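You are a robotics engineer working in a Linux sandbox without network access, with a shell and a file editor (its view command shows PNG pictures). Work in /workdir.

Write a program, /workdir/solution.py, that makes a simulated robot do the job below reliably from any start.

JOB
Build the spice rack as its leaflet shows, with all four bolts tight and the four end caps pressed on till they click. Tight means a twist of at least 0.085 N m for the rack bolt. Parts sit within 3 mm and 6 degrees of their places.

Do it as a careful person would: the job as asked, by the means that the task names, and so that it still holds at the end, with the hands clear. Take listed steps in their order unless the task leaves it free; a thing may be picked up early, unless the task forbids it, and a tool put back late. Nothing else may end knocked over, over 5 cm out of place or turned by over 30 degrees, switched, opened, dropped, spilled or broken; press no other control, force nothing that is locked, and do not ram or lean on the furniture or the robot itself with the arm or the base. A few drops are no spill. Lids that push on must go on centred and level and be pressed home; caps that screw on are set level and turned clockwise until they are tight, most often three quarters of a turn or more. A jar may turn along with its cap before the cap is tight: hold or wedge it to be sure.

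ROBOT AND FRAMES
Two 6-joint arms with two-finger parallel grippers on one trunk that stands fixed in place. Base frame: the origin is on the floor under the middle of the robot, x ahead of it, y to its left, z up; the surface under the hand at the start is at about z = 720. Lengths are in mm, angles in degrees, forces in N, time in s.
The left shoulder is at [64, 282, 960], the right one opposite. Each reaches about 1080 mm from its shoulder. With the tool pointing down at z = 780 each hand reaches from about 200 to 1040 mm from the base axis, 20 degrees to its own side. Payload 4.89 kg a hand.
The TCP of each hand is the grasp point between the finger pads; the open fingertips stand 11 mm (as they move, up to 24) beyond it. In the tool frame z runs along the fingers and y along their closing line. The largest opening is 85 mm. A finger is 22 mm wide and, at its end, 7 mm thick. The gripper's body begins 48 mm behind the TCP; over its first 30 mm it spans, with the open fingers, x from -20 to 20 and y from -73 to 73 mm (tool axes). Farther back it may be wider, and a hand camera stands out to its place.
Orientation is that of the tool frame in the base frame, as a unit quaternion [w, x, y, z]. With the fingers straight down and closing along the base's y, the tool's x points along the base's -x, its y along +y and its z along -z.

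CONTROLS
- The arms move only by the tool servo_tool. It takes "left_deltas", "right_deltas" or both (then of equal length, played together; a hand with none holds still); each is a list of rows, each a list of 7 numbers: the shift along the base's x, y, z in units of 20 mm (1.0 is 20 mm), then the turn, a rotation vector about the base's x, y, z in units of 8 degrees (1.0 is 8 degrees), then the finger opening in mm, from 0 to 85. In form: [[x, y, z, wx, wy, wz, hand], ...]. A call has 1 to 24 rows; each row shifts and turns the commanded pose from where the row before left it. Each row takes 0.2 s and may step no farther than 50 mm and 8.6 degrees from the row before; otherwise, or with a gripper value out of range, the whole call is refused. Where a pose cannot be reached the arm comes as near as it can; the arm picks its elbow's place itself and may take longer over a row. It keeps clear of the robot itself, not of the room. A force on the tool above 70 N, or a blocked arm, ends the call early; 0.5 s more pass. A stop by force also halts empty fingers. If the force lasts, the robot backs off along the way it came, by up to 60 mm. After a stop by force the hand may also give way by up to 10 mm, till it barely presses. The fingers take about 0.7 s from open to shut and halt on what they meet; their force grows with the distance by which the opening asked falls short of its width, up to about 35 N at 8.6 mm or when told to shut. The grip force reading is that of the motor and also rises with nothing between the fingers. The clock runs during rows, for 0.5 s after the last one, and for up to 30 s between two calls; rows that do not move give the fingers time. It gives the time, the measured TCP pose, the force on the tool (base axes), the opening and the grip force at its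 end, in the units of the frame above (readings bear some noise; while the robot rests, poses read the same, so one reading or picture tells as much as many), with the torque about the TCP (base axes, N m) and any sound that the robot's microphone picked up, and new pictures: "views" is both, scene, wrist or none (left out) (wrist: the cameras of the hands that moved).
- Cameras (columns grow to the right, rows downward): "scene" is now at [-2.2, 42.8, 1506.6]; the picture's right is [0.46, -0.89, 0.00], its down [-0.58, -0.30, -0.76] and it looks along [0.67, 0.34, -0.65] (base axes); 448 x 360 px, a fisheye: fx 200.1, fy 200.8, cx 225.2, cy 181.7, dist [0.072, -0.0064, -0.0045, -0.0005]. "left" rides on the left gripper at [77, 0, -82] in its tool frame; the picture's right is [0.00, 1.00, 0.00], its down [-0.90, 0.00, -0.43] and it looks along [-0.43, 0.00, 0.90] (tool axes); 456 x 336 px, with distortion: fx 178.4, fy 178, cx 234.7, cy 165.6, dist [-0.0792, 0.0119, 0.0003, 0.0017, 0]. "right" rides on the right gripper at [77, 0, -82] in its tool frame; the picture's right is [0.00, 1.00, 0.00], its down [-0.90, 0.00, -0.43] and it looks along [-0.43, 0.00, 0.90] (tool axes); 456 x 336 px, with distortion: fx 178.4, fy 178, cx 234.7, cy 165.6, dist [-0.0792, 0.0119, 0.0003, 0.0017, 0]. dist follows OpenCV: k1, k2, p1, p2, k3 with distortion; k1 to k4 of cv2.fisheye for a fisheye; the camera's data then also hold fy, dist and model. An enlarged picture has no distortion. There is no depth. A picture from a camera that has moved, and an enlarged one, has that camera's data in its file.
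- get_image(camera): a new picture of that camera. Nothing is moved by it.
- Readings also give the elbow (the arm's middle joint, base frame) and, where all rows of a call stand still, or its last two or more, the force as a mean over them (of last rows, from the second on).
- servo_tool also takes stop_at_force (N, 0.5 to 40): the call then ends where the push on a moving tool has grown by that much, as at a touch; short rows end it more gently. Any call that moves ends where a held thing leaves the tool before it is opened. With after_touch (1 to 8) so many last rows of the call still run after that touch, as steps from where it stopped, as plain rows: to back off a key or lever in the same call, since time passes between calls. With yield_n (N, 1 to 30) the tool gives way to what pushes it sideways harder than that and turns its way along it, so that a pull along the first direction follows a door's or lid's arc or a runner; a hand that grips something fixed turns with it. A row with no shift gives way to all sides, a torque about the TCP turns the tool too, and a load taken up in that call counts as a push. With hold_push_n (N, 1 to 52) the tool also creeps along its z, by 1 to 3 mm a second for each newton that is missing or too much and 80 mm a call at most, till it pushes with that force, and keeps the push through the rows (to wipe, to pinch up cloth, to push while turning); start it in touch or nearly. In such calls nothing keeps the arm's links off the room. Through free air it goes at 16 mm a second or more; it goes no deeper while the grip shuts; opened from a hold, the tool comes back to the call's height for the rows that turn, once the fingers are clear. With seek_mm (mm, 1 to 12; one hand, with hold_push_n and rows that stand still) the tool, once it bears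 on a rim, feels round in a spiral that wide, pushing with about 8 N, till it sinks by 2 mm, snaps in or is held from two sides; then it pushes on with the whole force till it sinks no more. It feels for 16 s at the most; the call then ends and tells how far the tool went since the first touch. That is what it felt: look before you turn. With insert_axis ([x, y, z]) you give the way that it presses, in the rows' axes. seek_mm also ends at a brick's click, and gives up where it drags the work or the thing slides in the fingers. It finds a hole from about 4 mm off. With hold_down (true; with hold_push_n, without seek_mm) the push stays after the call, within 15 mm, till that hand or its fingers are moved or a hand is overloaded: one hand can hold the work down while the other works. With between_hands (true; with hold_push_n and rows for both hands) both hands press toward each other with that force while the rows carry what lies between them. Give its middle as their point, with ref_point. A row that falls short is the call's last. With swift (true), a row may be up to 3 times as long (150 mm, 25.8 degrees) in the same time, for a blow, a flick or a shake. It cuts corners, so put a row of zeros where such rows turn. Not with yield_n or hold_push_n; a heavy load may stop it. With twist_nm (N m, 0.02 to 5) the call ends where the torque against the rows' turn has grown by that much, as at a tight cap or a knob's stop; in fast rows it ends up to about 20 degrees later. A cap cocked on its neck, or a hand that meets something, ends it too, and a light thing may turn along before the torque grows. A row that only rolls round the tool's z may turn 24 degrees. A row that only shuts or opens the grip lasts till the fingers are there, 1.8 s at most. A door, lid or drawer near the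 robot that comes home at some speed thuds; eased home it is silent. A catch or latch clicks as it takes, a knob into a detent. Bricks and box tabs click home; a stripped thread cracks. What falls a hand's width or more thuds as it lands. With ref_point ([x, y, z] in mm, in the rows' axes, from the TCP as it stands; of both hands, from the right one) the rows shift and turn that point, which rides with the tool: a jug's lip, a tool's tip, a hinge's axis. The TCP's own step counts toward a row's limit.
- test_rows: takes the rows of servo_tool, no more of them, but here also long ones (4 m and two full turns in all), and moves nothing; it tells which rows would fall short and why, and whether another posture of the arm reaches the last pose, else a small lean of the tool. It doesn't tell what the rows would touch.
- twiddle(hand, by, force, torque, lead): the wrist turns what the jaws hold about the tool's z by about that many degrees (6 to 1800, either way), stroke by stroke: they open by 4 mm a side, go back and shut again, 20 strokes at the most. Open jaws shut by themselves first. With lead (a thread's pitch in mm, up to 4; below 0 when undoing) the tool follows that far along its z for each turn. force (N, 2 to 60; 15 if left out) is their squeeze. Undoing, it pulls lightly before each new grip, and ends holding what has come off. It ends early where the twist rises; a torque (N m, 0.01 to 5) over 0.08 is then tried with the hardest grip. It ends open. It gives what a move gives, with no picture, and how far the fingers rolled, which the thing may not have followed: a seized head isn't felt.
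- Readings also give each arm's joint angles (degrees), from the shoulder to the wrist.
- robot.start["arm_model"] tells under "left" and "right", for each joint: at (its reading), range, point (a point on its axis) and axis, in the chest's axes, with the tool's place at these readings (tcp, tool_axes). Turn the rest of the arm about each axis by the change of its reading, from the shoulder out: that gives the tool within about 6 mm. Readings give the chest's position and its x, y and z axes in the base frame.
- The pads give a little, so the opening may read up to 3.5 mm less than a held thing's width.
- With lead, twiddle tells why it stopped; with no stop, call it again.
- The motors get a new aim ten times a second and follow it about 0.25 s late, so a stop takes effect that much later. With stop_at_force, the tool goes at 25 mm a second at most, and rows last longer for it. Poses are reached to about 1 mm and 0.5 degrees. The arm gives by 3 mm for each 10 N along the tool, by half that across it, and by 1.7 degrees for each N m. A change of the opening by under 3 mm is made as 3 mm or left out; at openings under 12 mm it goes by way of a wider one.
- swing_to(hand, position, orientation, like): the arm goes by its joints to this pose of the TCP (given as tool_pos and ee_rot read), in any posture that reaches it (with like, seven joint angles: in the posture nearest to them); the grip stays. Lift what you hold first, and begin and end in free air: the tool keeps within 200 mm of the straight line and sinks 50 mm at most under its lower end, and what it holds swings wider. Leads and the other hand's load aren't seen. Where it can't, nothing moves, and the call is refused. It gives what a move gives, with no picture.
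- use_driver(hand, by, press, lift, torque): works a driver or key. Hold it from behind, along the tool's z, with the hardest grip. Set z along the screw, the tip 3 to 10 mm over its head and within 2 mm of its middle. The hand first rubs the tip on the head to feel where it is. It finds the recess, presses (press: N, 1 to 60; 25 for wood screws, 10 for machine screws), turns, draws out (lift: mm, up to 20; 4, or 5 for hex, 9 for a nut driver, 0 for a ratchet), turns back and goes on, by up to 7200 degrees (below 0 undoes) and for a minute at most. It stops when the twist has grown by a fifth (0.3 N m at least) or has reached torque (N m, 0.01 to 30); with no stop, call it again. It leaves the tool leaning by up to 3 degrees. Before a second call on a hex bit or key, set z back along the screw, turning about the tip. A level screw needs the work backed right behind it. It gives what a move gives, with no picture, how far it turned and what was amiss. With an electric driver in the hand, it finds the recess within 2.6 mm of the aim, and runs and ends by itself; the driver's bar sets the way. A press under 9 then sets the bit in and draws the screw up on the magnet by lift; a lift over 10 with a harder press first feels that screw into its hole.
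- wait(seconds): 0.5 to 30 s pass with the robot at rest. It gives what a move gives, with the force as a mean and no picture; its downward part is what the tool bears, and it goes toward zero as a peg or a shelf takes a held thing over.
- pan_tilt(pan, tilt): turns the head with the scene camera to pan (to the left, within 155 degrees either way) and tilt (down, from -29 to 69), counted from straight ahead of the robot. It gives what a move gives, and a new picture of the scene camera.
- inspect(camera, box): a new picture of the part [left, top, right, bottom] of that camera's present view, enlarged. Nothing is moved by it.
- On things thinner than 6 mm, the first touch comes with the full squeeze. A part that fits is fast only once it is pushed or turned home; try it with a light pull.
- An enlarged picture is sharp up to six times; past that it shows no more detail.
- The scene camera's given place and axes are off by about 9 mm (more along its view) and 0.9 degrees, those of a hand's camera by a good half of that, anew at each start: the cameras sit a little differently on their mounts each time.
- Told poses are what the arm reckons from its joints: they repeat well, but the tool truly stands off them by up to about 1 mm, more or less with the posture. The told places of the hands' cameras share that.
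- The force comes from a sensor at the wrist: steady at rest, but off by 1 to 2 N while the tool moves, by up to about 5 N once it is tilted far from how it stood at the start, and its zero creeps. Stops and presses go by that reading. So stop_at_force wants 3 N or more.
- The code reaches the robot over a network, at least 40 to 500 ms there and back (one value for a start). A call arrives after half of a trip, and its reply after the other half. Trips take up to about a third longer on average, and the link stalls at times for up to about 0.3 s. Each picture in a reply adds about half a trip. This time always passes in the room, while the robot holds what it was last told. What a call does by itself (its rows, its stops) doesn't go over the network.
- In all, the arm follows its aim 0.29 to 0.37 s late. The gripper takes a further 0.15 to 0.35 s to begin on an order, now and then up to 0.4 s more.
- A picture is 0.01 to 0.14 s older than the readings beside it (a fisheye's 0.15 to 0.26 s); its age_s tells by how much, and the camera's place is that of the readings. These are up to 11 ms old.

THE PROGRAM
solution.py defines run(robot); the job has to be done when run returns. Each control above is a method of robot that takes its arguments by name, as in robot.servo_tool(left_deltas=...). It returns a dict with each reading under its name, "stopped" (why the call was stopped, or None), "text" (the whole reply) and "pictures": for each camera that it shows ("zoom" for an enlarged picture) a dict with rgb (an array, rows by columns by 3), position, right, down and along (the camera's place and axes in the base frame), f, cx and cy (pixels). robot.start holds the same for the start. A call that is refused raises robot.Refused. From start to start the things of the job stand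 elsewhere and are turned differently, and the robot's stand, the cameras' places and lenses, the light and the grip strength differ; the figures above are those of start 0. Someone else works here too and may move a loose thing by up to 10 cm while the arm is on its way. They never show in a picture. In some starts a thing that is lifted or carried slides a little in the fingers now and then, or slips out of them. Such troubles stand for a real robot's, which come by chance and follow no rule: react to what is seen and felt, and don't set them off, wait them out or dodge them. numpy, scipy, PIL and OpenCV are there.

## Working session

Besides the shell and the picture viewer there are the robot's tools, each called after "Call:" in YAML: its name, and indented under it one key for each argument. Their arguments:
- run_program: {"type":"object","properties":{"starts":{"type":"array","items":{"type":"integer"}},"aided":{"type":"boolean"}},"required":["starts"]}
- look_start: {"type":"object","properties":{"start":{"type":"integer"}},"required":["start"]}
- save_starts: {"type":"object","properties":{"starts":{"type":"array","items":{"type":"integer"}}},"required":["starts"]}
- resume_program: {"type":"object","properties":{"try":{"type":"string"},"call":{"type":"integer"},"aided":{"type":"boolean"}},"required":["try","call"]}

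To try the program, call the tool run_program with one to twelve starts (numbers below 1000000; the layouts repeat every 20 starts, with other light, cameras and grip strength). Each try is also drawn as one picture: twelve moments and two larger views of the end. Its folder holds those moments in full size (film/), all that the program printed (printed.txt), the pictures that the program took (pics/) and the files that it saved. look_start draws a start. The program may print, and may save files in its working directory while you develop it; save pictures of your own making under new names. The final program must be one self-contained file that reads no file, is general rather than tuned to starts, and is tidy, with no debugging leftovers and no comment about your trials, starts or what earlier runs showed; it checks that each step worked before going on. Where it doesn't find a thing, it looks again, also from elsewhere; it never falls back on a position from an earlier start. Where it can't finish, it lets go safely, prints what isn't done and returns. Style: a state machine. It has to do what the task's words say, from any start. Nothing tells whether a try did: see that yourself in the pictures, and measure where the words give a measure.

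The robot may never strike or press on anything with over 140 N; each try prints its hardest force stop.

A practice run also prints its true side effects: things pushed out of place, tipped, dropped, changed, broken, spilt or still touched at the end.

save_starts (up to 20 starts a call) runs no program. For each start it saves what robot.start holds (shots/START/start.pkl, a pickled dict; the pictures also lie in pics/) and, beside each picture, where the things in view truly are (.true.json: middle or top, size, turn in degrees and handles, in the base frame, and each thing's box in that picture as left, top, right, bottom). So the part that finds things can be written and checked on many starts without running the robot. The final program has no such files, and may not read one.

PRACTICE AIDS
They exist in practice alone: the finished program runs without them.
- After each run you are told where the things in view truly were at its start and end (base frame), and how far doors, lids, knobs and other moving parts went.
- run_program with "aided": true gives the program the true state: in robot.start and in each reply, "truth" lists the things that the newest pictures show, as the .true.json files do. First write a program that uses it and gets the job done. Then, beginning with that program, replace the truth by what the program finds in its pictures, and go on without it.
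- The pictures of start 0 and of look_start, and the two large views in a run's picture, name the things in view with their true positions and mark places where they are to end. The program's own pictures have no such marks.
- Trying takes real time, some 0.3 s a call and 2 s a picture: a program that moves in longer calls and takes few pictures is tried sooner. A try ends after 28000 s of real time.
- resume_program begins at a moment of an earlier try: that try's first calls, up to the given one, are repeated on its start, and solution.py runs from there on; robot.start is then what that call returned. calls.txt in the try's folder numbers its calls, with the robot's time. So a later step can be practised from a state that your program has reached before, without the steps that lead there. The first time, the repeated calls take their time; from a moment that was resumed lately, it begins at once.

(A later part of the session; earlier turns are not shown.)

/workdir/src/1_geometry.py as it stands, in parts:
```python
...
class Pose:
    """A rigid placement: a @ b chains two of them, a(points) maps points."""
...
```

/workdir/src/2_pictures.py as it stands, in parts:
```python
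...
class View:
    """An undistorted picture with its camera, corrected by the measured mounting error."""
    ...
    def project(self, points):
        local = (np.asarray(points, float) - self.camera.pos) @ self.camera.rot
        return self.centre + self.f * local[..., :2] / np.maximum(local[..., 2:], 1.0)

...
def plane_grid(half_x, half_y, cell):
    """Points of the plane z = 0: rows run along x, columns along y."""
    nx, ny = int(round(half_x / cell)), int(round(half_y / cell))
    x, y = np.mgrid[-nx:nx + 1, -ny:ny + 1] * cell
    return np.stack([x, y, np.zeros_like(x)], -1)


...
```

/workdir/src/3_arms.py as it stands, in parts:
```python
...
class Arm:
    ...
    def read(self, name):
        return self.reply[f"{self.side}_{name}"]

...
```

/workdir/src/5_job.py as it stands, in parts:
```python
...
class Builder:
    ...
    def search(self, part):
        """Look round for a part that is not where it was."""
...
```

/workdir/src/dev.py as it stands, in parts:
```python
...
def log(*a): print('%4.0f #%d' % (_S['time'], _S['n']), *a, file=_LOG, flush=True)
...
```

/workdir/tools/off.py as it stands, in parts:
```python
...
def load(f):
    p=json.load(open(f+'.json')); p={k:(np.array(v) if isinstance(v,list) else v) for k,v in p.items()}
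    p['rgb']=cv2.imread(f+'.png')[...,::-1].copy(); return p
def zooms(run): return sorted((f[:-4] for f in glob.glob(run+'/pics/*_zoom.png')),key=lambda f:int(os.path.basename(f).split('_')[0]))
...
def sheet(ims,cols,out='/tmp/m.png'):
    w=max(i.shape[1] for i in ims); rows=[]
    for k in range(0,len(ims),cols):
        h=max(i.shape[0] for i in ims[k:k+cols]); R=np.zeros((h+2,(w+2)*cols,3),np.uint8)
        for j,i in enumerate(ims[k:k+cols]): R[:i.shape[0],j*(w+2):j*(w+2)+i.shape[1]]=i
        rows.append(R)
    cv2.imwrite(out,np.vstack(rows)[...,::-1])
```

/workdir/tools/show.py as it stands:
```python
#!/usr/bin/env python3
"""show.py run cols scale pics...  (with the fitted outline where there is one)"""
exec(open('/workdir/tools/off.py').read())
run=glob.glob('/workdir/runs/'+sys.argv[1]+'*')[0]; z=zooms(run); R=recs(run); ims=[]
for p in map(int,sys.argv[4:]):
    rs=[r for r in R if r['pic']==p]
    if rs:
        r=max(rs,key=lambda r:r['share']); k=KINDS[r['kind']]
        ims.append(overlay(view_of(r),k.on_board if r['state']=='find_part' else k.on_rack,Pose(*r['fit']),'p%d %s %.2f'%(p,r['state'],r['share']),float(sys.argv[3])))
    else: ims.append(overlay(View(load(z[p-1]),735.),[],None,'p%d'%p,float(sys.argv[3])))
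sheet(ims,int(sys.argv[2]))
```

Call:
run_program:
  starts: [9,4,5,6,7,8,10,11,12,13]
  aided: true

```text
start 9: the program ran to its end; ended at 886 s after 529 calls; force stops 0; side effects: none; picture: runs/024_start9/film.png
truly, at the start (base frame, mm): bamboo slat middle [645.0, 225.0, 748.0], turned -90.0 degrees; bamboo slat middle [681.0, 225.0, 748.0], turned -90.0 degrees; bamboo slat middle [717.0, 225.0, 748.0], turned -90.0 degrees; bamboo slat middle [753.0, 225.0, 748.0], turned -90.0 degrees; bamboo slat middle [789.0, 225.0, 748.0], turned -90.0 degrees; side frame middle [882.0, 280.0, 815.0], turned -90.0 degrees; guard rod middle [790.0, -270.0, 754.0], turned 0.0 degrees; side frame middle [882.0, 190.0, 815.0], turned -90.0 degrees; guard rod middle [790.0, -310.0, 754.0], turned 0.0 degrees; upper shelf middle [670.0, -70.0, 755.0], turned -90.0 degrees; rack bolt middle [650.0, -435.0, 749.0], turned -90.0 degrees; end cap middle [655.0, -372.0, 748.0], turned -90.0 degrees; rack bolt middle [685.0, -435.0, 749.0], turned -90.0 degrees; end cap middle [703.0, -372.0, 748.0], turned -90.0 degrees; rack bolt middle [720.0, -435.0, 749.0], turned -90.0 degrees; end cap middle [751.0, -372.0, 748.0], turned -90.0 degrees
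truly, at the end (base frame, mm): bamboo slat middle [844.0, -70.0, 755.0], turned -90.0 degrees; bamboo slat middle [810.0, -70.0, 755.0], turned -90.0 degrees; bamboo slat middle [777.0, -70.0, 755.0], turned 90.0 degrees; bamboo slat middle [828.0, -70.0, 880.0], turned -90.0 degrees; bamboo slat middle [794.0, -70.0, 880.0], turned 90.0 degrees; side frame middle [810.0, 65.0, 823.0], turned -90.0 degrees; guard rod middle [761.0, -69.0, 891.0], turned 90.0 degrees; side frame middle [811.0, -204.0, 823.0], turned -90.0 degrees; guard rod middle [860.0, -69.0, 891.0], turned 90.0 degrees; upper shelf middle [811.0, -70.0, 871.0], turned -90.0 degrees; rack bolt middle [829.0, -204.0, 871.0], turned -90.0 degrees; rack bolt middle [793.0, -204.0, 871.0], turned -90.0 degrees; end cap middle [761.0, -204.0, 906.0], turned -90.0 degrees
trouble: the part left the fingers
trouble: a slat is not where it was
the spice rack is built

start 4: the program ran to its end; ended at 905 s after 506 calls; force stops 0; side effects: none; picture: runs/024_start4/film.png
truly, at the start (base frame, mm): bamboo slat middle [545.0, 275.0, 748.0], turned -90.0 degrees; bamboo slat middle [581.0, 275.0, 748.0], turned -90.0 degrees; bamboo slat middle [617.0, 275.0, 748.0], turned -90.0 degrees; bamboo slat middle [653.0, 275.0, 748.0], turned -90.0 degrees; bamboo slat middle [689.0, 275.0, 748.0], turned -90.0 degrees; side frame middle [782.0, 330.0, 815.0], turned -90.0 degrees; guard rod middle [690.0, -220.0, 754.0], turned 0.0 degrees; side frame middle [782.0, 240.0, 815.0], turned -90.0 degrees; guard rod middle [690.0, -260.0, 754.0], turned 0.0 degrees; upper shelf middle [570.0, -20.0, 755.0], turned -90.0 degrees; rack bolt middle [550.0, -385.0, 749.0], turned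 -90.0 degrees; end cap middle [555.0, -322.0, 748.0], turned -90.0 degrees; end cap middle [603.0, -322.0, 748.0], turned -90.0 degrees; end cap middle [651.0, -322.0, 748.0], turned -90.0 degrees; end cap middle [699.0, -322.0, 748.0], turned -90.0 degrees; red hex key middle [780.0, -355.0, 787.0], turned 0.0 degrees
truly, at the end (base frame, mm): bamboo slat middle [745.0, -20.0, 755.0], turned -90.0 degrees; bamboo slat middle [711.0, -20.0, 755.0], turned -90.0 degrees; bamboo slat middle [677.0, -20.0, 755.0], turned -90.0 degrees; bamboo slat middle [729.0, -20.0, 880.0], turned -90.0 degrees; bamboo slat middle [694.0, -20.0, 880.0], turned -89.0 degrees; side frame middle [710.0, 115.0, 823.0], turned -90.0 degrees; guard rod middle [661.0, -20.0, 891.0], turned 90.0 degrees; side frame middle [711.0, -155.0, 823.0], turned -90.0 degrees; guard rod middle [761.0, -20.0, 891.0], turned 90.0 degrees; upper shelf middle [711.0, -21.0, 871.0], turned -90.0 degrees; rack bolt middle [728.0, 115.0, 871.0], turned -90.0 degrees; end cap middle [760.0, 115.0, 906.0], turned -90.0 degrees; end cap middle [660.0, 115.0, 906.0], turned -90.0 degrees; rack bolt middle [729.0, -155.0, 871.0], turned -88.0 degrees; end cap middle [761.0, -155.0, 906.0], turned -90.0 degrees; rack bolt middle [693.0, -155.0, 871.0], turned -90.0 degrees
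the spice rack is built

start 5: the program ran to its end; ended at 594 s after 315 calls; force stops 0; side effects: none; picture: runs/024_start5/film.png
truly, at the start (base frame, mm): bamboo slat middle [595.0, 325.0, 748.0], turned -90.0 degrees; bamboo slat middle [631.0, 325.0, 748.0], turned -90.0 degrees; bamboo slat middle [667.0, 325.0, 748.0], turned -90.0 degrees; bamboo slat middle [703.0, 325.0, 748.0], turned -90.0 degrees; bamboo slat middle [739.0, 325.0, 748.0], turned -90.0 degrees; side frame middle [832.0, 380.0, 815.0], turned -90.0 degrees; guard rod middle [740.0, -170.0, 754.0], turned 0.0 degrees; side frame middle [832.0, 290.0, 815.0], turned -90.0 degrees; guard rod middle [740.0, -210.0, 754.0], turned 0.0 degrees; upper shelf middle [620.0, 30.0, 755.0], turned -90.0 degrees; rack bolt middle [600.0, -335.0, 749.0], turned -90.0 degrees; end cap middle [605.0, -272.0, 748.0], turned -90.0 degrees; rack bolt middle [635.0, -335.0, 749.0], turned -90.0 degrees; end cap middle [653.0, -272.0, 748.0], turned -90.0 degrees; rack bolt middle [670.0, -335.0, 749.0], turned -90.0 degrees; end cap middle [701.0, -272.0, 748.0], turned -90.0 degrees
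truly, at the end (base frame, mm): bamboo slat middle [795.0, 30.0, 755.0], turned -90.0 degrees; bamboo slat middle [761.0, 30.0, 755.0], turned -90.0 degrees; bamboo slat middle [727.0, 31.0, 755.0], turned -90.0 degrees; bamboo slat middle [722.0, 324.0, 748.0], turned -91.0 degrees; bamboo slat middle [742.0, 325.0, 748.0], turned -91.0 degrees; side frame middle [760.0, 165.0, 823.0], turned -90.0 degrees; guard rod middle [740.0, -170.0, 754.0], turned 0.0 degrees; side frame middle [761.0, -105.0, 823.0], turned -90.0 degrees; guard rod middle [740.0, -210.0, 754.0], turned 0.0 degrees; upper shelf middle [761.0, 30.0, 871.0], turned -90.0 degrees; rack bolt middle [778.0, 165.0, 871.0], turned -31.0 degrees; end cap middle [605.0, -272.0, 748.0], turned -90.0 degrees; rack bolt middle [742.0, 165.0, 871.0], turned -75.0 degrees; end cap middle [653.0, -272.0, 748.0], turned -90.0 degrees; rack bolt middle [779.0, -105.0, 871.0], turned -90.0 degrees; end cap middle [701.0, -272.0, 748.0], turned -90.0 degrees
trouble: the part left the fingers
trouble: a slat is not where it was
trouble: no arm can bring a slat to its seat
trouble: no arm can bring a slat to its seat
trouble: no arm can bring a slat to its seat
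trouble: no arm can bring a slat to its seat
trouble: no arm can bring a slat to its seat
not done: fit the slat at [17.  0.] of the rack
not done: fit the slat at [-17.   0.] of the rack
not done: fit the guard rod at [50.  0.] of the rack
not done: fit the guard rod at [-50.   0.] of the rack
not done: fit the end cap at [ 50. 135.] of the rack
not done: fit the end cap at [-50. 135.] of the rack
not done: press the end cap at [ 50. 135.] of the rack
not done: press the end cap at [-50. 135.] of the rack
not done: fit the end cap at [  50. -135.] of the rack
not done: fit the end cap at [ -50. -135.] of the rack
not done: press the end cap at [  50. -135.] of the rack
not done: press the end cap at [ -50. -135.] of the rack

start 6: the program ran to its end; ended at 875 s after 542 calls; force stops 0; side effects: none; picture: runs/024_start6/film.png
truly, at the start (base frame, mm): bamboo slat middle [445.0, 425.0, 748.0], turned -90.0 degrees; bamboo slat middle [481.0, 425.0, 748.0], turned -90.0 degrees; bamboo slat middle [517.0, 425.0, 748.0], turned -90.0 degrees; bamboo slat middle [553.0, 425.0, 748.0], turned -90.0 degrees; bamboo slat middle [589.0, 425.0, 748.0], turned -90.0 degrees; side frame middle [682.0, 480.0, 815.0], turned -90.0 degrees; guard rod middle [590.0, -70.0, 754.0], turned 0.0 degrees; side frame middle [682.0, 390.0, 815.0], turned -90.0 degrees; guard rod middle [590.0, -110.0, 754.0], turned 0.0 degrees; upper shelf middle [470.0, 130.0, 755.0], turned -90.0 degrees; rack bolt middle [450.0, -235.0, 749.0], turned -90.0 degrees; end cap middle [455.0, -172.0, 748.0], turned -90.0 degrees; end cap middle [503.0, -172.0, 748.0], turned -90.0 degrees; end cap middle [551.0, -172.0, 748.0], turned -90.0 degrees; end cap middle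 [599.0, -172.0, 748.0], turned -90.0 degrees; red hex key middle [680.0, -205.0, 787.0], turned 0.0 degrees
truly, at the end (base frame, mm): bamboo slat middle [644.0, 130.0, 755.0], turned -90.0 degrees; bamboo slat middle [610.0, 131.0, 755.0], turned -90.0 degrees; bamboo slat middle [575.0, 130.0, 755.0], turned -90.0 degrees; bamboo slat middle [626.0, 129.0, 880.0], turned -90.0 degrees; bamboo slat middle [591.0, 129.0, 880.0], turned -90.0 degrees; side frame middle [610.0, 265.0, 823.0], turned -90.0 degrees; guard rod middle [559.0, 130.0, 891.0], turned 90.0 degrees; side frame middle [610.0, -5.0, 823.0], turned -90.0 degrees; guard rod middle [660.0, 131.0, 891.0], turned 90.0 degrees; upper shelf middle [609.0, 129.0, 871.0], turned -90.0 degrees; rack bolt middle [628.0, -5.0, 871.0], turned -90.0 degrees; end cap middle [660.0, -5.0, 906.0], turned -90.0 degrees; rack bolt middle [592.0, -5.0, 871.0], turned -90.0 degrees; end cap middle [560.0, -5.0, 906.0], turned -90.0 degrees
trouble: the part left the fingers
trouble: a end cap is not where it was
the spice rack is built

start 7: the program ran to its end; ended at 1446 s after 866 calls; force stops 0; side effects: none; picture: runs/024_start7/film.png
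truly, at the start (base frame, mm): bamboo slat middle [445.0, 275.0, 748.0], turned -90.0 degrees; bamboo slat middle [481.0, 275.0, 748.0], turned -90.0 degrees; bamboo slat middle [517.0, 275.0, 748.0], turned -90.0 degrees; bamboo slat middle [553.0, 275.0, 748.0], turned -90.0 degrees; bamboo slat middle [589.0, 275.0, 748.0], turned -90.0 degrees; side frame middle [682.0, 330.0, 815.0], turned -90.0 degrees; guard rod middle [590.0, -220.0, 754.0], turned 0.0 degrees; side frame middle [682.0, 240.0, 815.0], turned -90.0 degrees; guard rod middle [590.0, -260.0, 754.0], turned 0.0 degrees; upper shelf middle [470.0, -20.0, 755.0], turned -90.0 degrees; rack bolt middle [450.0, -385.0, 749.0], turned -90.0 degrees; end cap middle [455.0, -322.0, 748.0], turned -90.0 degrees; rack bolt middle [485.0, -385.0, 749.0], turned -90.0 degrees; end cap middle [503.0, -322.0, 748.0], turned -90.0 degrees; rack bolt middle [520.0, -385.0, 749.0], turned -90.0 degrees; end cap middle [551.0, -322.0, 748.0], turned -90.0 degrees
truly, at the end (base frame, mm): bamboo slat middle [644.0, -20.0, 755.0], turned -90.0 degrees; bamboo slat middle [610.0, -20.0, 755.0], turned -90.0 degrees; bamboo slat middle [576.0, -20.0, 755.0], turned -90.0 degrees; bamboo slat middle [627.0, -21.0, 880.0], turned -90.0 degrees; bamboo slat middle [592.0, -21.0, 880.0], turned -90.0 degrees; side frame middle [610.0, 115.0, 823.0], turned -90.0 degrees; guard rod middle [558.0, -20.0, 818.0], turned 89.0 degrees; side frame middle [609.0, -155.0, 823.0], turned -90.0 degrees; guard rod middle [660.0, -20.0, 891.0], turned 90.0 degrees; upper shelf middle [609.0, -21.0, 871.0], turned -90.0 degrees; end cap middle [660.0, 115.0, 906.0], turned -90.0 degrees; rack bolt middle [592.0, 115.0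, 871.0], turned -90.0 degrees; end cap middle [560.0, 115.0, 906.0], turned -91.0 degrees; rack bolt middle [627.0, -155.0, 871.0], turned -96.0 degrees; end cap middle [659.0, -156.0, 906.0], turned -90.0 degrees; rack bolt middle [591.0, -155.0, 871.0], turned -90.0 degrees
trouble: the end cap does not go into its seat
trouble: the end cap does not go into its seat
trouble: the end cap does not go into its seat
trouble: the end cap does not go into its seat
trouble: the end cap does not go into its seat
trouble: the end cap does not go into its seat
the spice rack is built

start 8: the program ran to its end; ended at 882 s after 496 calls; force stops 0; side effects: none; picture: runs/024_start8/film.png
truly, at the start (base frame, mm): bamboo slat middle [495.0, 375.0, 748.0], turned -90.0 degrees; bamboo slat middle [531.0, 375.0, 748.0], turned -90.0 degrees; bamboo slat middle [567.0, 375.0, 748.0], turned -90.0 degrees; bamboo slat middle [603.0, 375.0, 748.0], turned -90.0 degrees; bamboo slat middle [639.0, 375.0, 748.0], turned -90.0 degrees; side frame middle [732.0, 430.0, 815.0], turned -90.0 degrees; guard rod middle [640.0, -120.0, 754.0], turned 0.0 degrees; side frame middle [732.0, 340.0, 815.0], turned -90.0 degrees; guard rod middle [640.0, -160.0, 754.0], turned 0.0 degrees; upper shelf middle [520.0, 80.0, 755.0], turned -90.0 degrees; end cap middle [505.0, -222.0, 748.0], turned -90.0 degrees; end cap middle [553.0, -222.0, 748.0], turned -90.0 degrees; end cap middle [601.0, -222.0, 748.0], turned -90.0 degrees; rack bolt middle [605.0, -285.0, 749.0], turned -90.0 degrees; end cap middle [649.0, -222.0, 748.0], turned -90.0 degrees; spice rack base middle [660.0, 80.0, 750.0], turned -90.0 degrees
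truly, at the end (base frame, mm): bamboo slat middle [694.0, 80.0, 755.0], turned -90.0 degrees; bamboo slat middle [660.0, 80.0, 755.0], turned -90.0 degrees; bamboo slat middle [627.0, 80.0, 755.0], turned -90.0 degrees; bamboo slat middle [678.0, 80.0, 880.0], turned -90.0 degrees; bamboo slat middle [644.0, 80.0, 880.0], turned -90.0 degrees; side frame middle [660.0, 215.0, 823.0], turned -90.0 degrees; guard rod middle [610.0, 80.0, 891.0], turned 90.0 degrees; side frame middle [660.0, -55.0, 823.0], turned -90.0 degrees; guard rod middle [710.0, 80.0, 891.0], turned 90.0 degrees; upper shelf middle [661.0, 80.0, 871.0], turned -90.0 degrees; end cap middle [710.0, 215.0, 906.0], turned -90.0 degrees; end cap middle [610.0, 215.0, 906.0], turned -90.0 degrees; rack bolt middle [678.0, -55.0, 871.0], turned -90.0 degrees; end cap middle [710.0, -55.0, 906.0], turned -90.0 degrees; rack bolt middle [642.0, -55.0, 871.0], turned -90.0 degrees; end cap middle [610.0, -55.0, 906.0], turned -90.0 degrees
trouble: the part left the fingers
the spice rack is built

start 10: the program ran to its end; ended at 847 s after 496 calls; force stops 0; side effects: none; picture: runs/024_start10/film.png
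truly, at the start (base frame, mm): bamboo slat middle [495.0, 325.0, 748.0], turned -90.0 degrees; bamboo slat middle [531.0, 325.0, 748.0], turned -90.0 degrees; bamboo slat middle [567.0, 325.0, 748.0], turned -90.0 degrees; bamboo slat middle [603.0, 325.0, 748.0], turned -90.0 degrees; bamboo slat middle [639.0, 325.0, 748.0], turned -90.0 degrees; side frame middle [732.0, 380.0, 815.0], turned -90.0 degrees; guard rod middle [640.0, -170.0, 754.0], turned 0.0 degrees; side frame middle [732.0, 290.0, 815.0], turned -90.0 degrees; guard rod middle [640.0, -210.0, 754.0], turned 0.0 degrees; upper shelf middle [520.0, 30.0, 755.0], turned -90.0 degrees; rack bolt middle [500.0, -335.0, 749.0], turned -90.0 degrees; end cap middle [505.0, -272.0, 748.0], turned -90.0 degrees; rack bolt middle [535.0, -335.0, 749.0], turned -90.0 degrees; end cap middle [553.0, -272.0, 748.0], turned -90.0 degrees; rack bolt middle [570.0, -335.0, 749.0], turned -90.0 degrees; end cap middle [601.0, -272.0, 748.0], turned -90.0 degrees
truly, at the end (base frame, mm): bamboo slat middle [694.0, 31.0, 755.0], turned -90.0 degrees; bamboo slat middle [660.0, 30.0, 755.0], turned -90.0 degrees; bamboo slat middle [625.0, 30.0, 755.0], turned -90.0 degrees; bamboo slat middle [676.0, 30.0, 880.0], turned -90.0 degrees; bamboo slat middle [642.0, 30.0, 880.0], turned -90.0 degrees; side frame middle [659.0, 165.0, 823.0], turned -90.0 degrees; guard rod middle [610.0, 30.0, 891.0], turned 90.0 degrees; side frame middle [659.0, -105.0, 823.0], turned -90.0 degrees; guard rod middle [710.0, 31.0, 891.0], turned 90.0 degrees; upper shelf middle [659.0, 31.0, 871.0], turned -90.0 degrees; rack bolt middle [677.0, -105.0, 871.0], turned -90.0 degrees; end cap middle [709.0, -105.0, 906.0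], turned -90.0 degrees; rack bolt middle [641.0, -105.0, 871.0], turned -90.0 degrees; end cap middle [609.0, -105.0, 906.0], turned -90.0 degrees
the spice rack is built

start 11: the program ran to its end; ended at 647 s after 316 calls; force stops 0; side effects: none; picture: runs/024_start11/film.png
truly, at the start (base frame, mm): bamboo slat middle [595.0, 325.0, 748.0], turned -90.0 degrees; bamboo slat middle [631.0, 325.0, 748.0], turned -90.0 degrees; bamboo slat middle [667.0, 325.0, 748.0], turned -90.0 degrees; bamboo slat middle [703.0, 325.0, 748.0], turned -90.0 degrees; bamboo slat middle [739.0, 325.0, 748.0], turned -90.0 degrees; side frame middle [832.0, 380.0, 815.0], turned -90.0 degrees; guard rod middle [740.0, -170.0, 754.0], turned 0.0 degrees; side frame middle [832.0, 290.0, 815.0], turned -90.0 degrees; guard rod middle [740.0, -210.0, 754.0], turned 0.0 degrees; upper shelf middle [620.0, 30.0, 755.0], turned -90.0 degrees; end cap middle [605.0, -272.0, 748.0], turned -90.0 degrees; end cap middle [653.0, -272.0, 748.0], turned -90.0 degrees; end cap middle [701.0, -272.0, 748.0], turned -90.0 degrees; end cap middle [749.0, -272.0, 748.0], turned -90.0 degrees; red hex key middle [830.0, -305.0, 787.0], turned 0.0 degrees; spice rack base middle [760.0, 30.0, 750.0], turned -90.0 degrees
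truly, at the end (base frame, mm): bamboo slat middle [794.0, 31.0, 755.0], turned -90.0 degrees; bamboo slat middle [760.0, 30.0, 755.0], turned -90.0 degrees; bamboo slat middle [726.0, 31.0, 755.0], turned -90.0 degrees; bamboo slat middle [703.0, 325.0, 748.0], turned -90.0 degrees; bamboo slat middle [739.0, 325.0, 748.0], turned -90.0 degrees; side frame middle [760.0, 165.0, 823.0], turned -90.0 degrees; guard rod middle [740.0, -170.0, 754.0], turned 0.0 degrees; side frame middle [760.0, -105.0, 823.0], turned -90.0 degrees; guard rod middle [740.0, -210.0, 754.0], turned 0.0 degrees; upper shelf middle [759.0, 30.0, 872.0], turned -90.0 degrees; end cap middle [605.0, -272.0, 748.0], turned -90.0 degrees; end cap middle [653.0, -272.0, 748.0], turned -90.0 degrees; rack bolt middle [778.0, -105.0, 871.0], turned -89.0 degrees; end cap middle [701.0, -272.0, 748.0], turned -90.0 degrees; rack bolt middle [768.0, -341.0, 739.0], turned -107.0 degrees; end cap middle [749.0, -272.0, 748.0], turned -90.0 degrees
the bolt is not seen in its seat
trouble: the part left the fingers
trouble: a bolt is not where it was
trouble: a bolt is not where it was
trouble: a bolt is not where it was
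trouble: no arm can bring a bolt to its seat
trouble: no arm can bring a bolt to its seat
trouble: no arm can bring a bolt to its seat
not done: fit the bolt at [ -18. -135.] of the rack
not done: fit the slat at [17.  0.] of the rack
not done: fit the slat at [-17.   0.] of the rack
not done: fit the guard rod at [50.  0.] of the rack
not done: fit the guard rod at [-50.   0.] of the rack
not done: fit the end cap at [ 50. 135.] of the rack
not done: fit the end cap at [-50. 135.] of the rack
not done: press the end cap at [ 50. 135.] of the rack
not done: press the end cap at [-50. 135.] of the rack
not done: fit the end cap at [  50. -135.] of the rack
not done: fit the end cap at [ -50. -135.] of the rack
not done: press the end cap at [  50. -135.] of the rack
not done: press the end cap at [ -50. -135.] of the rack

start 12: the program ran to its end; ended at 936 s after 507 calls; force stops 0; side effects: none; picture: runs/024_start12/film.png
truly, at the start (base frame, mm): bamboo slat middle [545.0, 325.0, 748.0], turned -90.0 degrees; bamboo slat middle [581.0, 325.0, 748.0], turned -90.0 degrees; bamboo slat middle [617.0, 325.0, 748.0], turned -90.0 degrees; bamboo slat middle [653.0, 325.0, 748.0], turned -90.0 degrees; bamboo slat middle [689.0, 325.0, 748.0], turned -90.0 degrees; side frame middle [782.0, 380.0, 815.0], turned -90.0 degrees; guard rod middle [690.0, -170.0, 754.0], turned 0.0 degrees; side frame middle [782.0, 290.0, 815.0], turned -90.0 degrees; guard rod middle [690.0, -210.0, 754.0], turned 0.0 degrees; upper shelf middle [570.0, 30.0, 755.0], turned -90.0 degrees; end cap middle [555.0, -272.0, 748.0], turned -90.0 degrees; end cap middle [603.0, -272.0, 748.0], turned -90.0 degrees; end cap middle [651.0, -272.0, 748.0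], turned -90.0 degrees; end cap middle [699.0, -272.0, 748.0], turned -90.0 degrees; red hex key middle [780.0, -305.0, 787.0], turned 0.0 degrees; spice rack base middle [710.0, 30.0, 750.0], turned -90.0 degrees
truly, at the end (base frame, mm): bamboo slat middle [745.0, 30.0, 755.0], turned -90.0 degrees; bamboo slat middle [711.0, 31.0, 755.0], turned -90.0 degrees; bamboo slat middle [676.0, 31.0, 755.0], turned -90.0 degrees; bamboo slat middle [726.0, 31.0, 880.0], turned -90.0 degrees; bamboo slat middle [692.0, 31.0, 880.0], turned -90.0 degrees; side frame middle [710.0, 165.0, 823.0], turned -90.0 degrees; guard rod middle [660.0, 30.0, 891.0], turned 90.0 degrees; side frame middle [710.0, -104.0, 823.0], turned -90.0 degrees; guard rod middle [760.0, 31.0, 891.0], turned 90.0 degrees; upper shelf middle [709.0, 31.0, 871.0], turned -90.0 degrees; rack bolt middle [728.0, -104.0, 871.0], turned -90.0 degrees; end cap middle [760.0, -104.0, 906.0], turned -90.0 degrees; rack bolt middle [692.0, -104.0, 871.0], turned -90.0 degrees; end cap middle [660.0, -104.0, 906.0], turned -89.0 degrees
trouble: the part left the fingers
the spice rack is built

start 13: the program ran to its end; ended at 137 s after 82 calls; force stops 0; side effects: none; picture: runs/024_start13/film.png
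truly, at the start (base frame, mm): bamboo slat middle [645.0, 375.0, 748.0], turned -90.0 degrees; bamboo slat middle [681.0, 375.0, 748.0], turned -90.0 degrees; bamboo slat middle [717.0, 375.0, 748.0], turned -90.0 degrees; bamboo slat middle [753.0, 375.0, 748.0], turned -90.0 degrees; bamboo slat middle [789.0, 375.0, 748.0], turned -90.0 degrees; side frame middle [882.0, 430.0, 815.0], turned -90.0 degrees; guard rod middle [790.0, -120.0, 754.0], turned 0.0 degrees; side frame middle [882.0, 340.0, 815.0], turned -90.0 degrees; guard rod middle [790.0, -160.0, 754.0], turned 0.0 degrees; upper shelf middle [670.0, 80.0, 755.0], turned -90.0 degrees; end cap middle [655.0, -222.0, 748.0], turned -90.0 degrees; rack bolt middle [685.0, -285.0, 749.0], turned -90.0 degrees; end cap middle [703.0, -222.0, 748.0], turned -90.0 degrees; rack bolt middle [720.0, -285.0, 749.0], turned -90.0 degrees; end cap middle [751.0, -222.0, 748.0], turned -90.0 degrees; end cap middle [799.0, -222.0, 748.0], turned -90.0 degrees
truly, at the end (base frame, mm): bamboo slat middle [645.0, 375.0, 748.0], turned -90.0 degrees; bamboo slat middle [681.0, 375.0, 748.0], turned -90.0 degrees; bamboo slat middle [810.0, 80.0, 755.0], turned -90.0 degrees; bamboo slat middle [753.0, 375.0, 748.0], turned -90.0 degrees; bamboo slat middle [789.0, 375.0, 748.0], turned -90.0 degrees; side frame middle [882.0, 430.0, 815.0], turned -90.0 degrees; guard rod middle [790.0, -120.0, 754.0], turned 0.0 degrees; side frame middle [882.0, 340.0, 815.0], turned -90.0 degrees; guard rod middle [790.0, -160.0, 754.0], turned 0.0 degrees; upper shelf middle [670.0, 80.0, 755.0], turned -90.0 degrees; end cap middle [655.0, -222.0, 748.0], turned -90.0 degrees; rack bolt middle [685.0, -285.0, 749.0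], turned -90.0 degrees; end cap middle [703.0, -222.0, 748.0], turned -90.0 degrees; rack bolt middle [720.0, -285.0, 749.0], turned -90.0 degrees; end cap middle [751.0, -222.0, 748.0], turned -90.0 degrees; end cap middle [799.0, -222.0, 748.0], turned -90.0 degrees
trouble: a slat is not where it was
trouble: no arm can bring a slat to its seat
trouble: no arm can bring a slat to its seat
trouble: no arm can bring a slat to its seat
trouble: no arm can bring a slat to its seat
trouble: no arm can bring a slat to its seat
trouble: no arm can bring a slat to its seat
trouble: no arm can bring a slat to its seat
not done: fit the slat at [0. 0.] of the rack
not done: fit the slat at [-34.   0.] of the rack
not done: fit the side frame at [   0. -135.] of the rack
not done: fit the side frame at [  0. 135.] of the rack
not done: fit the upper shelf at [0. 0.] of the rack
not done: fit the bolt at [ 18. 135.] of the rack
not done: fit the bolt at [-18. 135.] of the rack
not done: fit the bolt at [  18. -135.] of the rack
not done: fit the bolt at [ -18. -135.] of the rack
not done: fit the slat at [17.  0.] of the rack
not done: fit the slat at [-17.   0.] of the rack
not done: fit the guard rod at [50.  0.] of the rack
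not done: fit the guard rod at [-50.   0.] of the rack
not done: fit the end cap at [ 50. 135.] of the rack
not done: fit the end cap at [-50. 135.] of the rack
not done: press the end cap at [ 50. 135.] of the rack
not done: press the end cap at [-50. 135.] of the rack
not done: fit the end cap at [  50. -135.] of the rack
not done: fit the end cap at [ -50. -135.] of the rack
not done: press the end cap at [  50. -135.] of the rack
not done: press the end cap at [ -50. -135.] of the rack
```

```bash
cd /workdir; for s in 9 4 5 6 7 8 10 11 12 13; do echo == $s; grep -A3 "left the tool" runs/024_start$s/log.txt | grep "at \[\|LANDED\|STOP" | cut -c1-140; done; echo; grep -c "feel" runs/024_*/log.txt
```

```text
== 9
 115 #64     STOP stopped in row 6 (left hand): the held thing left the tool; the commanded pose is now the measured one
 115 #64     at [682.  215.9 233.7] y87.41 from [681.29 225.56  20.  ] to [810.19 -68.77  27.  ]
 118 #66     LANDED p21 bamboo slat [-10.29  -3.56   0.  ] yaw -74.0 tilt 0
== 4
== 5
 547 #286     STOP stopped in row 5 (left hand): the held thing left the tool; the commanded pose is now the measured one
 547 #286     at [703.4 318.  219.4] y89.60 from [703.02 324.27  20.  ] to [777.69  29.14 152.  ]
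 551 #288     LANDED p80 bamboo slat [18.98 -0.27  0.  ] yaw -91.0 tilt 0
== 6
 725 #434     STOP stopped in row 9 (left hand): the held thing left the tool; the commanded pose is now the measured one
 725 #434     at [617.4 -69.5 237.7] y-0.34 from [ 551.49 -171.69   22.  ] to [659.42  -4.87 180.9 ]
 726 #436     LANDED p112 end cap [21.51 38.69 -3.7 ] yaw -90.0 tilt 0
== 7
== 8
 246 #130     STOP stopped in row 5 (left hand): the held thing left the tool; the commanded pose is now the measured one
 246 #130     at [731.9 429.6 153.5] y0.23 from [731.63 429.63 122.  ] to [659.65 215.02 130.  ]
 248 #132     LANDED p38 side frame [0.37 0.37 0.  ] yaw -90.0 tilt 0
== 10
== 11
 570 #275     STOP stopped in row 5 (right hand): the held thing left the tool; the commanded pose is now the measured one
 570 #275     at [ 703.9 -335.7  206.1] y-0.00 from [ 704.17 -335.79   22.  ] to [ 741.45 -105.83  144.6 ]
 572 #277     LANDED p75 rack bolt [63.83 -5.21 -9.5 ] yaw -107.0 tilt 77
== 12
 333 #171     STOP stopped in row 5 (right hand): the held thing left the tool; the commanded pose is now the measured one
 333 #171     at [569.8  29.9 219.8] y90.16 from [569.41  29.93  17.  ] to [709.83  30.42 133.  ]
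 337 #173     LANDED p52 upper shelf [ 2.59  0.07 -0.3 ] yaw -90.0 tilt 0
== 13

runs/024_start10/log.txt:18
runs/024_start11/log.txt:9
runs/024_start12/log.txt:18
runs/024_start13/log.txt:1
runs/024_start4/log.txt:19
runs/024_start5/log.txt:10
runs/024_start6/log.txt:24
runs/024_start7/log.txt:67
runs/024_start8/log.txt:18
runs/024_start9/log.txt:18
```

```bash
cd /workdir && cat runs/024_start13/log.txt | cut -c1-130 | head -30; grep -n "JOB fit guard rod \[-50" runs/024_start7/log.txt; awk '/JOB fit guard rod \[-50/{f=1} f{print; n++} n>22{exit}' runs/024_start7/log.txt | cut -c1-130
```

```text
   8 #4 board [781.85  78.96   0.  ] y-0.00 0.61
   8 #4 JOB fit slat [34.  0. 27.]
  38 #23   mount left [-1.18 -0.53  1.82 -0.18 -0.17  0.12] level 735.10
  38 #23 JOB fit slat [34.  0. 27.]
  54 #33   rack [775.67  80.06   0.  ] y-0.00 n4 miss 0.17 tilt 0
  58 #35   measure slat p15 None share 0.29 T-d [34.3 -0.1  0. ] yaw -90.0 tilt 0
  60 #37   measure slat p16 None share 0.45 T-d [11.3 24.9  0. ] yaw -90.0 tilt 0
  60 #37   measure slat p16 None share 0.42 T-d [-6.7  9.9  0. ] yaw -90.0 tilt 0
  60 #37   measure slat p16 None share 0.54 T-d [10.3  1.9  0. ] yaw -90.0 tilt 0
  60 #37   measure slat p16 None share 0.18 T-d [-17.7  -0.1   0. ] yaw -90.0 tilt 0
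  60 #37   measure slat p16 [-2.1   5.21  0.  ] y4.30 share 1.00 T-d [-0.3 -0.4  0. ] yaw -90.0 tilt 0
  60 #37   measure slat p16 [-2.4 -8.1  0. ] y-4.42 share 1.00 T-d [ 0.1 -0.3  0. ] yaw -90.0 tilt 0
  60 #37   measure slat p16 None share 0.51 T-d [-12.7 115.9   0. ] yaw -90.0 tilt 0
  60 #37   measure slat p16 None share 0.24 T-d [-5.7 45.9  0. ] yaw -90.0 tilt 0
  61 #39   measure slat p17 None share 0.24 T-d [-5.7 39.9  0. ] yaw -90.0 tilt 0
  61 #39   measure slat p17 None share 0.22 T-d [ -5.7 -21.1   0. ] yaw -90.0 tilt 0
  61 #39   measure slat p17 None share 0.22 T-d [ 67.3 -23.1   0. ] yaw -90.0 tilt 0
  61 #39   measure slat p17 None share 0.04 T-d [72.3 33.9  0. ] yaw -90.0 tilt 0
  61 #39   measure slat p17 None share 0.24 T-d [-5.7 20.9  0. ] yaw -90.0 tilt 0
  61 #39   measure slat p17 None share 0.15 T-d [ -5.7 115.9   0. ] yaw -90.0 tilt 0
  61 #39   measure slat p17 None share 0.06 T-d [ 36.3 -36.1   0. ] yaw -90.0 tilt 0
  61 #39   measure slat p17 None share 0.22 T-d [ 71.3 -13.1   0. ] yaw -90.0 tilt 0
  63 #41   measure slat p18 None share 0.44 T-d [ -6.7 -12.1   0. ] yaw -90.0 tilt 0
  63 #41   measure slat p18 None share 0.58 T-d [11.3 -4.1  0. ] yaw -90.0 tilt 0
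  63 #41   measure slat p18 [ 0.49 -8.21  0.  ] y4.20 share 1.00 T-d [0.1 0.1 0. ] yaw -90.0 tilt 0
  63 #41   measure slat p18 [0.22 5.62 0.  ] y-4.63 share 1.00 T-d [-0.1  0.1  0. ] yaw -90.0 tilt 0
  63 #41   measure slat p18 None share 0.14 T-d [-17.7  -4.1   0. ] yaw -90.0 tilt 0
  63 #41   measure slat p18 None share 0.32 T-d [ -5.7 -47.1   0. ] yaw -90.0 tilt 0
  63 #41   measure slat p18 None share 0.41 T-d [ 10.3 -27.1   0. ] yaw -90.0 tilt 0
  63 #41   measure slat p18 None share 0.16 T-d [ -15.7 -162.1    0. ] yaw -90.0 tilt 0
119: 636 #353 JOB fit guard rod [-50.   0. 156.]
 636 #353 JOB fit guard rod [-50.   0. 156.]
 641 #357   rack [609.23 -20.     0.  ] y-0.00 n4 miss 0.21 tilt 0
 646 #359   measure guard rod p95 [ 0.37 -0.75  0.  ] y0.07 share 0.91 T-d [-0.1  0.7  0. ] yaw 0.0 tilt 9
 646 #359   plan right y0 t15 s415 y90 t0 s275
 666 #369   hold insert p96 [-1.8 -0.  -0. ] -0.0 share 0.66 T-d [0.3 1.5 0.2] yaw 90.0 tilt 5
 674 #374     settled [ 0.47 -0.03] 0.17
 677 #375     feel True gap 6.4 o 6.0 F [0.4, 0.2, 1.2] T [-0.07, 0.07, -0.02]
 684 #379   measure guard rod p97 [ 1.09 -0.82  0.  ] y-0.28 share 0.84 T-d [-0.1  0.9  9. ] yaw 90.0 tilt 6
 684 #379 JOB fit end cap [ 50.  135.  180.9]
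 686 #381   rack [609.57 -19.71   0.  ] y0.08 n2 miss 0.03 tilt 0
 691 #383   measure end cap p99 [0.41 0.07 0.  ] y-0.21 share 1.00 T-d [-0.  -0.3  0.3] yaw -90.0 tilt 0
 691 #383   plan right y-0 t0 s527 y0 t0 s92
 699 #388   hold pick p100 [ 0.75 -0.   -0.  ] 0.0 share 0.88 T-d [-0.8 -0.4  0.3] yaw -90.0 tilt 0
 706 #391   hold insert p101 [-0.    0.   -0.45] 0.0 share 1.00 T-d [-1.1  0.1  1.4] yaw -90.0 tilt 0
 709 #393     settled [ 0.19 -0.16] -0.08
 712 #394     feel True gap -0.8 o 18.9 F [-0.3, 0.2, 1.7] T [-0.05, 0.02, 0.01]
 717 #398   measure end cap p102 [-0.53 -0.15  0.  ] y-0.43 share 1.00 T-d [ 0.1 -0.2  0.4] yaw -90.0 tilt 0
 717 #398 JOB fit end cap [-50.  135.  180.9]
 719 #400   rack [609.47 -19.51   0.  ] y0.05 n2 miss 0.04 tilt 0
 723 #402   measure end cap p104 [0.26 0.   0.  ] y-0.21 share 1.00 T-d [ 0.1 -0.2  0.3] yaw -90.0 tilt 0
 723 #402   plan right y-0 t0 s479 y0 t0 s161
 733 #408   hold pick p105 [ 0.71 -0.   -0.  ] -0.0 share 0.81 T-d [-0.6 -0.2  1.3] yaw -90.0 tilt 0
 740 #411   hold insert p106 [ 0.    0.   -0.56] -0.0 share 1.00 T-d [-1.2 -0.6  1.5] yaw -90.0 tilt 0
```

```bash
cd /workdir && python3 tools/show.py 024_start7 2 0.9 96 97 && cp /tmp/m.png /tmp/a.png && python3 tools/show.py 024_start11 3 0.9 75 79 80 && cp /tmp/m.png /tmp/b.png && python3 - <<'EOF'
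import cv2,numpy as np,pickle
a,b=cv2.imread('/tmp/a.png'),cv2.imread('/tmp/b.png')
W=max(a.shape[1],b.shape[1]); pad=lambda i:np.pad(i,((0,0),(0,W-i.shape[1]),(0,0)))
cv2.imwrite('/tmp/m.png',np.vstack([pad(a),pad(b)]))
s=pickle.load(open('shots/0/start.pkl','rb')); print(s['arm_model']['left']['range'], s['arm_model']['right']['range'], s['arm_model']['left']['at'])
EOF
grep -B3 -A3 "not seen\|measure bolt p.* None" runs/024_start11/log.txt | cut -c1-120 | head -12; grep "feel" runs/024_start6/log.txt runs/024_start4/log.txt | awk '$7>2' | cut -c1-110
```

```text
[[-170.0, 170.0], [-95.0, 112.0], [0.0, 0.0], [2.0, 164.0], [-66.0, 273.0], [-170.0, 170.0], [-175.0, 175.0]] [[-170.0, 170.0], [-95.0, 112.0], [0.0, 0.0], [2.0, 164.0], [-66.0, 273.0], [-170.0, 170.0], [-175.0, 175.0]] [-1.77, 6.81, 0.0, 108.62, 115.42, 90.01, -1.74]
 490 #231   hold insert p63 [-0.   -0.    0.08] 0.0 share 0.82 T-d [-1.3  0.1  0.9] yaw -75.0 tilt 3
 495 #234     settled [0.32 0.03] 0.02
 498 #235     feel True gap 1.5 o 8.4 F [-0.1, 0.1, 1.5] T [-0.02, -0.04, 0.0]
 504 #239   measure bolt p64 None share 0.30 T-d [-8.1 -4.   0.9] yaw 130.0 tilt 75
 504 #239 JOB fit bolt [  18.  -135.   144.6]
 510 #243   rack [759.21  29.15   0.  ] y0.41 n4 miss 0.13 tilt 0
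 514 #245   measure bolt p67 [-0.34 -0.6   0.  ] y-0.00 share 1.00 T-d [0.7 0.8 0.5] yaw -90.0 tilt 0
--
 572 #277     LANDED p75 rack bolt [63.83 -5.21 -9.5 ] yaw -107.0 tilt 77
 576 #279 JOB fit bolt [ -18.  -135.   144.6]
 582 #283   rack [758.82  29.07   0.  ] y0.27 n4 miss 0.16 tilt 12
 588 #285   measure bolt p78 None share 0.25 
runs/024_start6/log.txt: 115 #63     feel True gap 2.7 o 17.9 F [0.2, -0.2, 1.0] T [0.12, 0.0, -0.01]
runs/024_start6/log.txt: 762 #463     feel True gap 7.7 o 18.9 F [0.8, 0.4, 1.1] T [-0.05, 0.07, -0.02]
runs/024_start6/log.txt: 767 #467     feel True gap 7.5 o 18.9 F [0.7, 0.5, 1.2] T [-0.06, 0.1, 0.0]
runs/024_start6/log.txt: 772 #471     feel True gap 7.9 o 18.9 F [0.3, 0.1, 1.5] T [0.02, 0.02, -0.02]
runs/024_start6/log.txt: 782 #479     feel True gap 7.8 o 18.9 F [0.7, 0.5, 0.9] T [-0.07, 0.04, -0.02]
runs/024_start6/log.txt: 792 #487     feel True gap 8.1 o 18.9 F [0.8, 0.3, 1.3] T [-0.01, 0.06, 0.0]
runs/024_start6/log.txt: 802 #495     feel True gap 7.9 o 18.9 F [0.4, 0.3, 1.5] T [-0.04, 0.04, -0.01]
runs/024_start6/log.txt: 808 #499     feel True gap 2.1 o 18.9 F [0.3, 0.1, 1.4] T [-0.01, 0.04, -0.01]
runs/024_start4/log.txt: 326 #175     feel True gap 24.1 o 78.8 F [-1.0, 0.3, -1.0] T [0.14, 0.01, 0.01]
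runs/024_start4/log.txt: 338 #180     feel True gap 3.7 o 78.8 F [0.5, 0.8, 1.0] T [-0.27, 0.12, 0.05]
```

View /tmp/m.png

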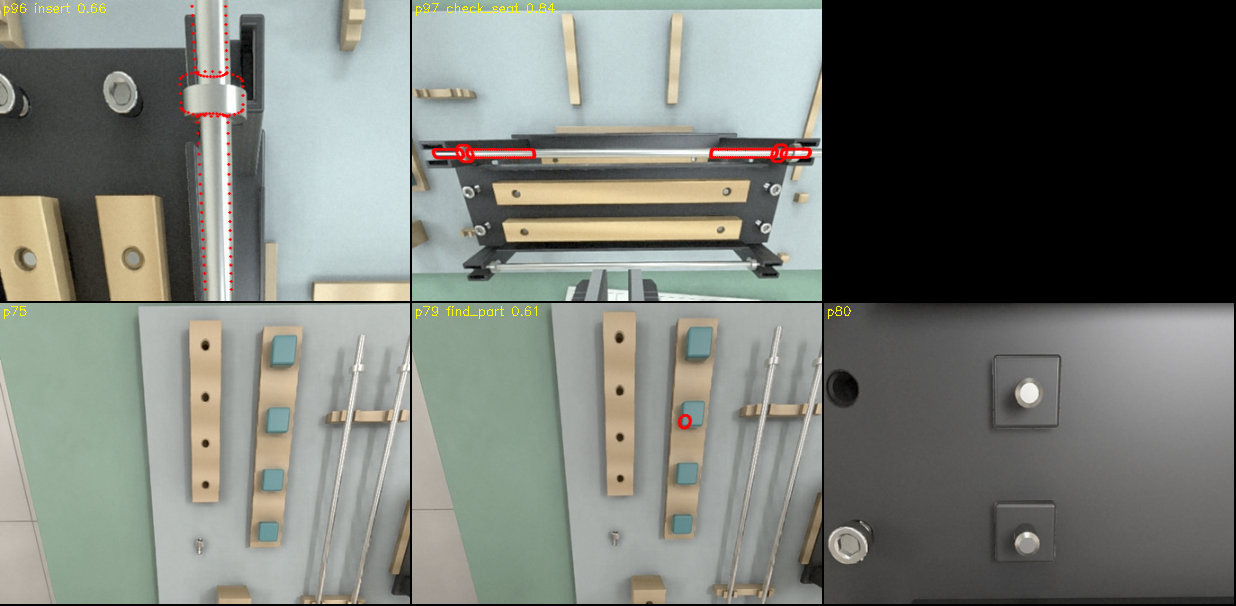

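```bash
cd /workdir && grep -h "mount" runs/024_start{11,9,12,8}/log.txt | cut -c1-90; cat > /tmp/rect.py <<'EOF'
exec(open('/workdir/tools/off.py').read())
import re
def mount(run,side):
    for l in open(run+'/log.txt'):
        m=re.search(r'mount %s \[(.*)\] level (.*)'%side,l)
        if m: return np.array(m[1].split(),float),float(m[2])
def rect(run,p,side,base,c,half,z,s=2):
    m,lv=mount(run,side); v=View(load(zooms(run)[p-1]),lv,m)
    g=Pose((base[0]+c[0],base[1]+c[1],z))(plane_grid(half[0],half[1],1/s))
    px=v.project(g).astype(np.float32); im=cv2.remap(v.picture['rgb'],px,None,cv2.INTER_CUBIC)
    for x in range(-400,400,20):
        i=int((x-c[0]+half[0])*s); 
        if 0<=i<im.shape[0]: im[i,::4]=(255,0,0); cv2.putText(im,str(x),(0,i),0,.35,(255,255,0))
    for y in range(-600,600,20):
        j=int((y-c[1]+half[1])*s)
        if 0<=j<im.shape[1]:
            im[::4,j]=(255,0,0)
            if y%40==0: cv2.putText(im,str(y),(j,10),0,.35,(255,255,0))
    print(v.camera.pos-(base[0],base[1],0))
    return im
sheet([rect('runs/024_start11',75,'right',(760,30),(-50,-310),(170,150),12),
 rect('runs/024_start9',21,'left',(810,-70),(-70,300),(170,150),6),
 rect('runs/024_start12',52,'right',(710,30),(-110,0),(130,170),8),
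 rect('runs/024_start8',38,'left',(660,80),(60,320),(130,150),10)],2)
EOF
python3 /tmp/rect.py
```

```text
  46 #23   mount left [ 2.05  9.84 -4.38 -0.05 -0.19  0.17] level 735.60
 343 #163   mount right [-5.2  -3.62  3.77  0.13  0.17  0.53] level 734.40
  39 #23   mount left [ 0.09 -5.29 -0.2  -0.07  0.09  0.05] level 735.70
 332 #188   mount right [ 0.    4.04  9.02 -0.15 -0.52  0.26] level 734.50
  42 #23   mount left [-4.59 -1.07 -1.06  0.09  0.57 -0.05] level 735.20
 309 #159   mount right [ 4.69  1.   -9.06  0.08  0.31 -0.04] level 734.40
  41 #23   mount left [ 2.03  0.92 -0.61  0.6   0.15 -0.1 ] level 735.30
 325 #175   mount right [-4.73 -0.24  1.22 -0.    0.09  0.05] level 734.30
[ -75.04 -371.22  336.36]
[-149.97  290.59  339.52]
[-160.01    4.5   350.2 ]
[ 55.06 351.23 341.34]
```

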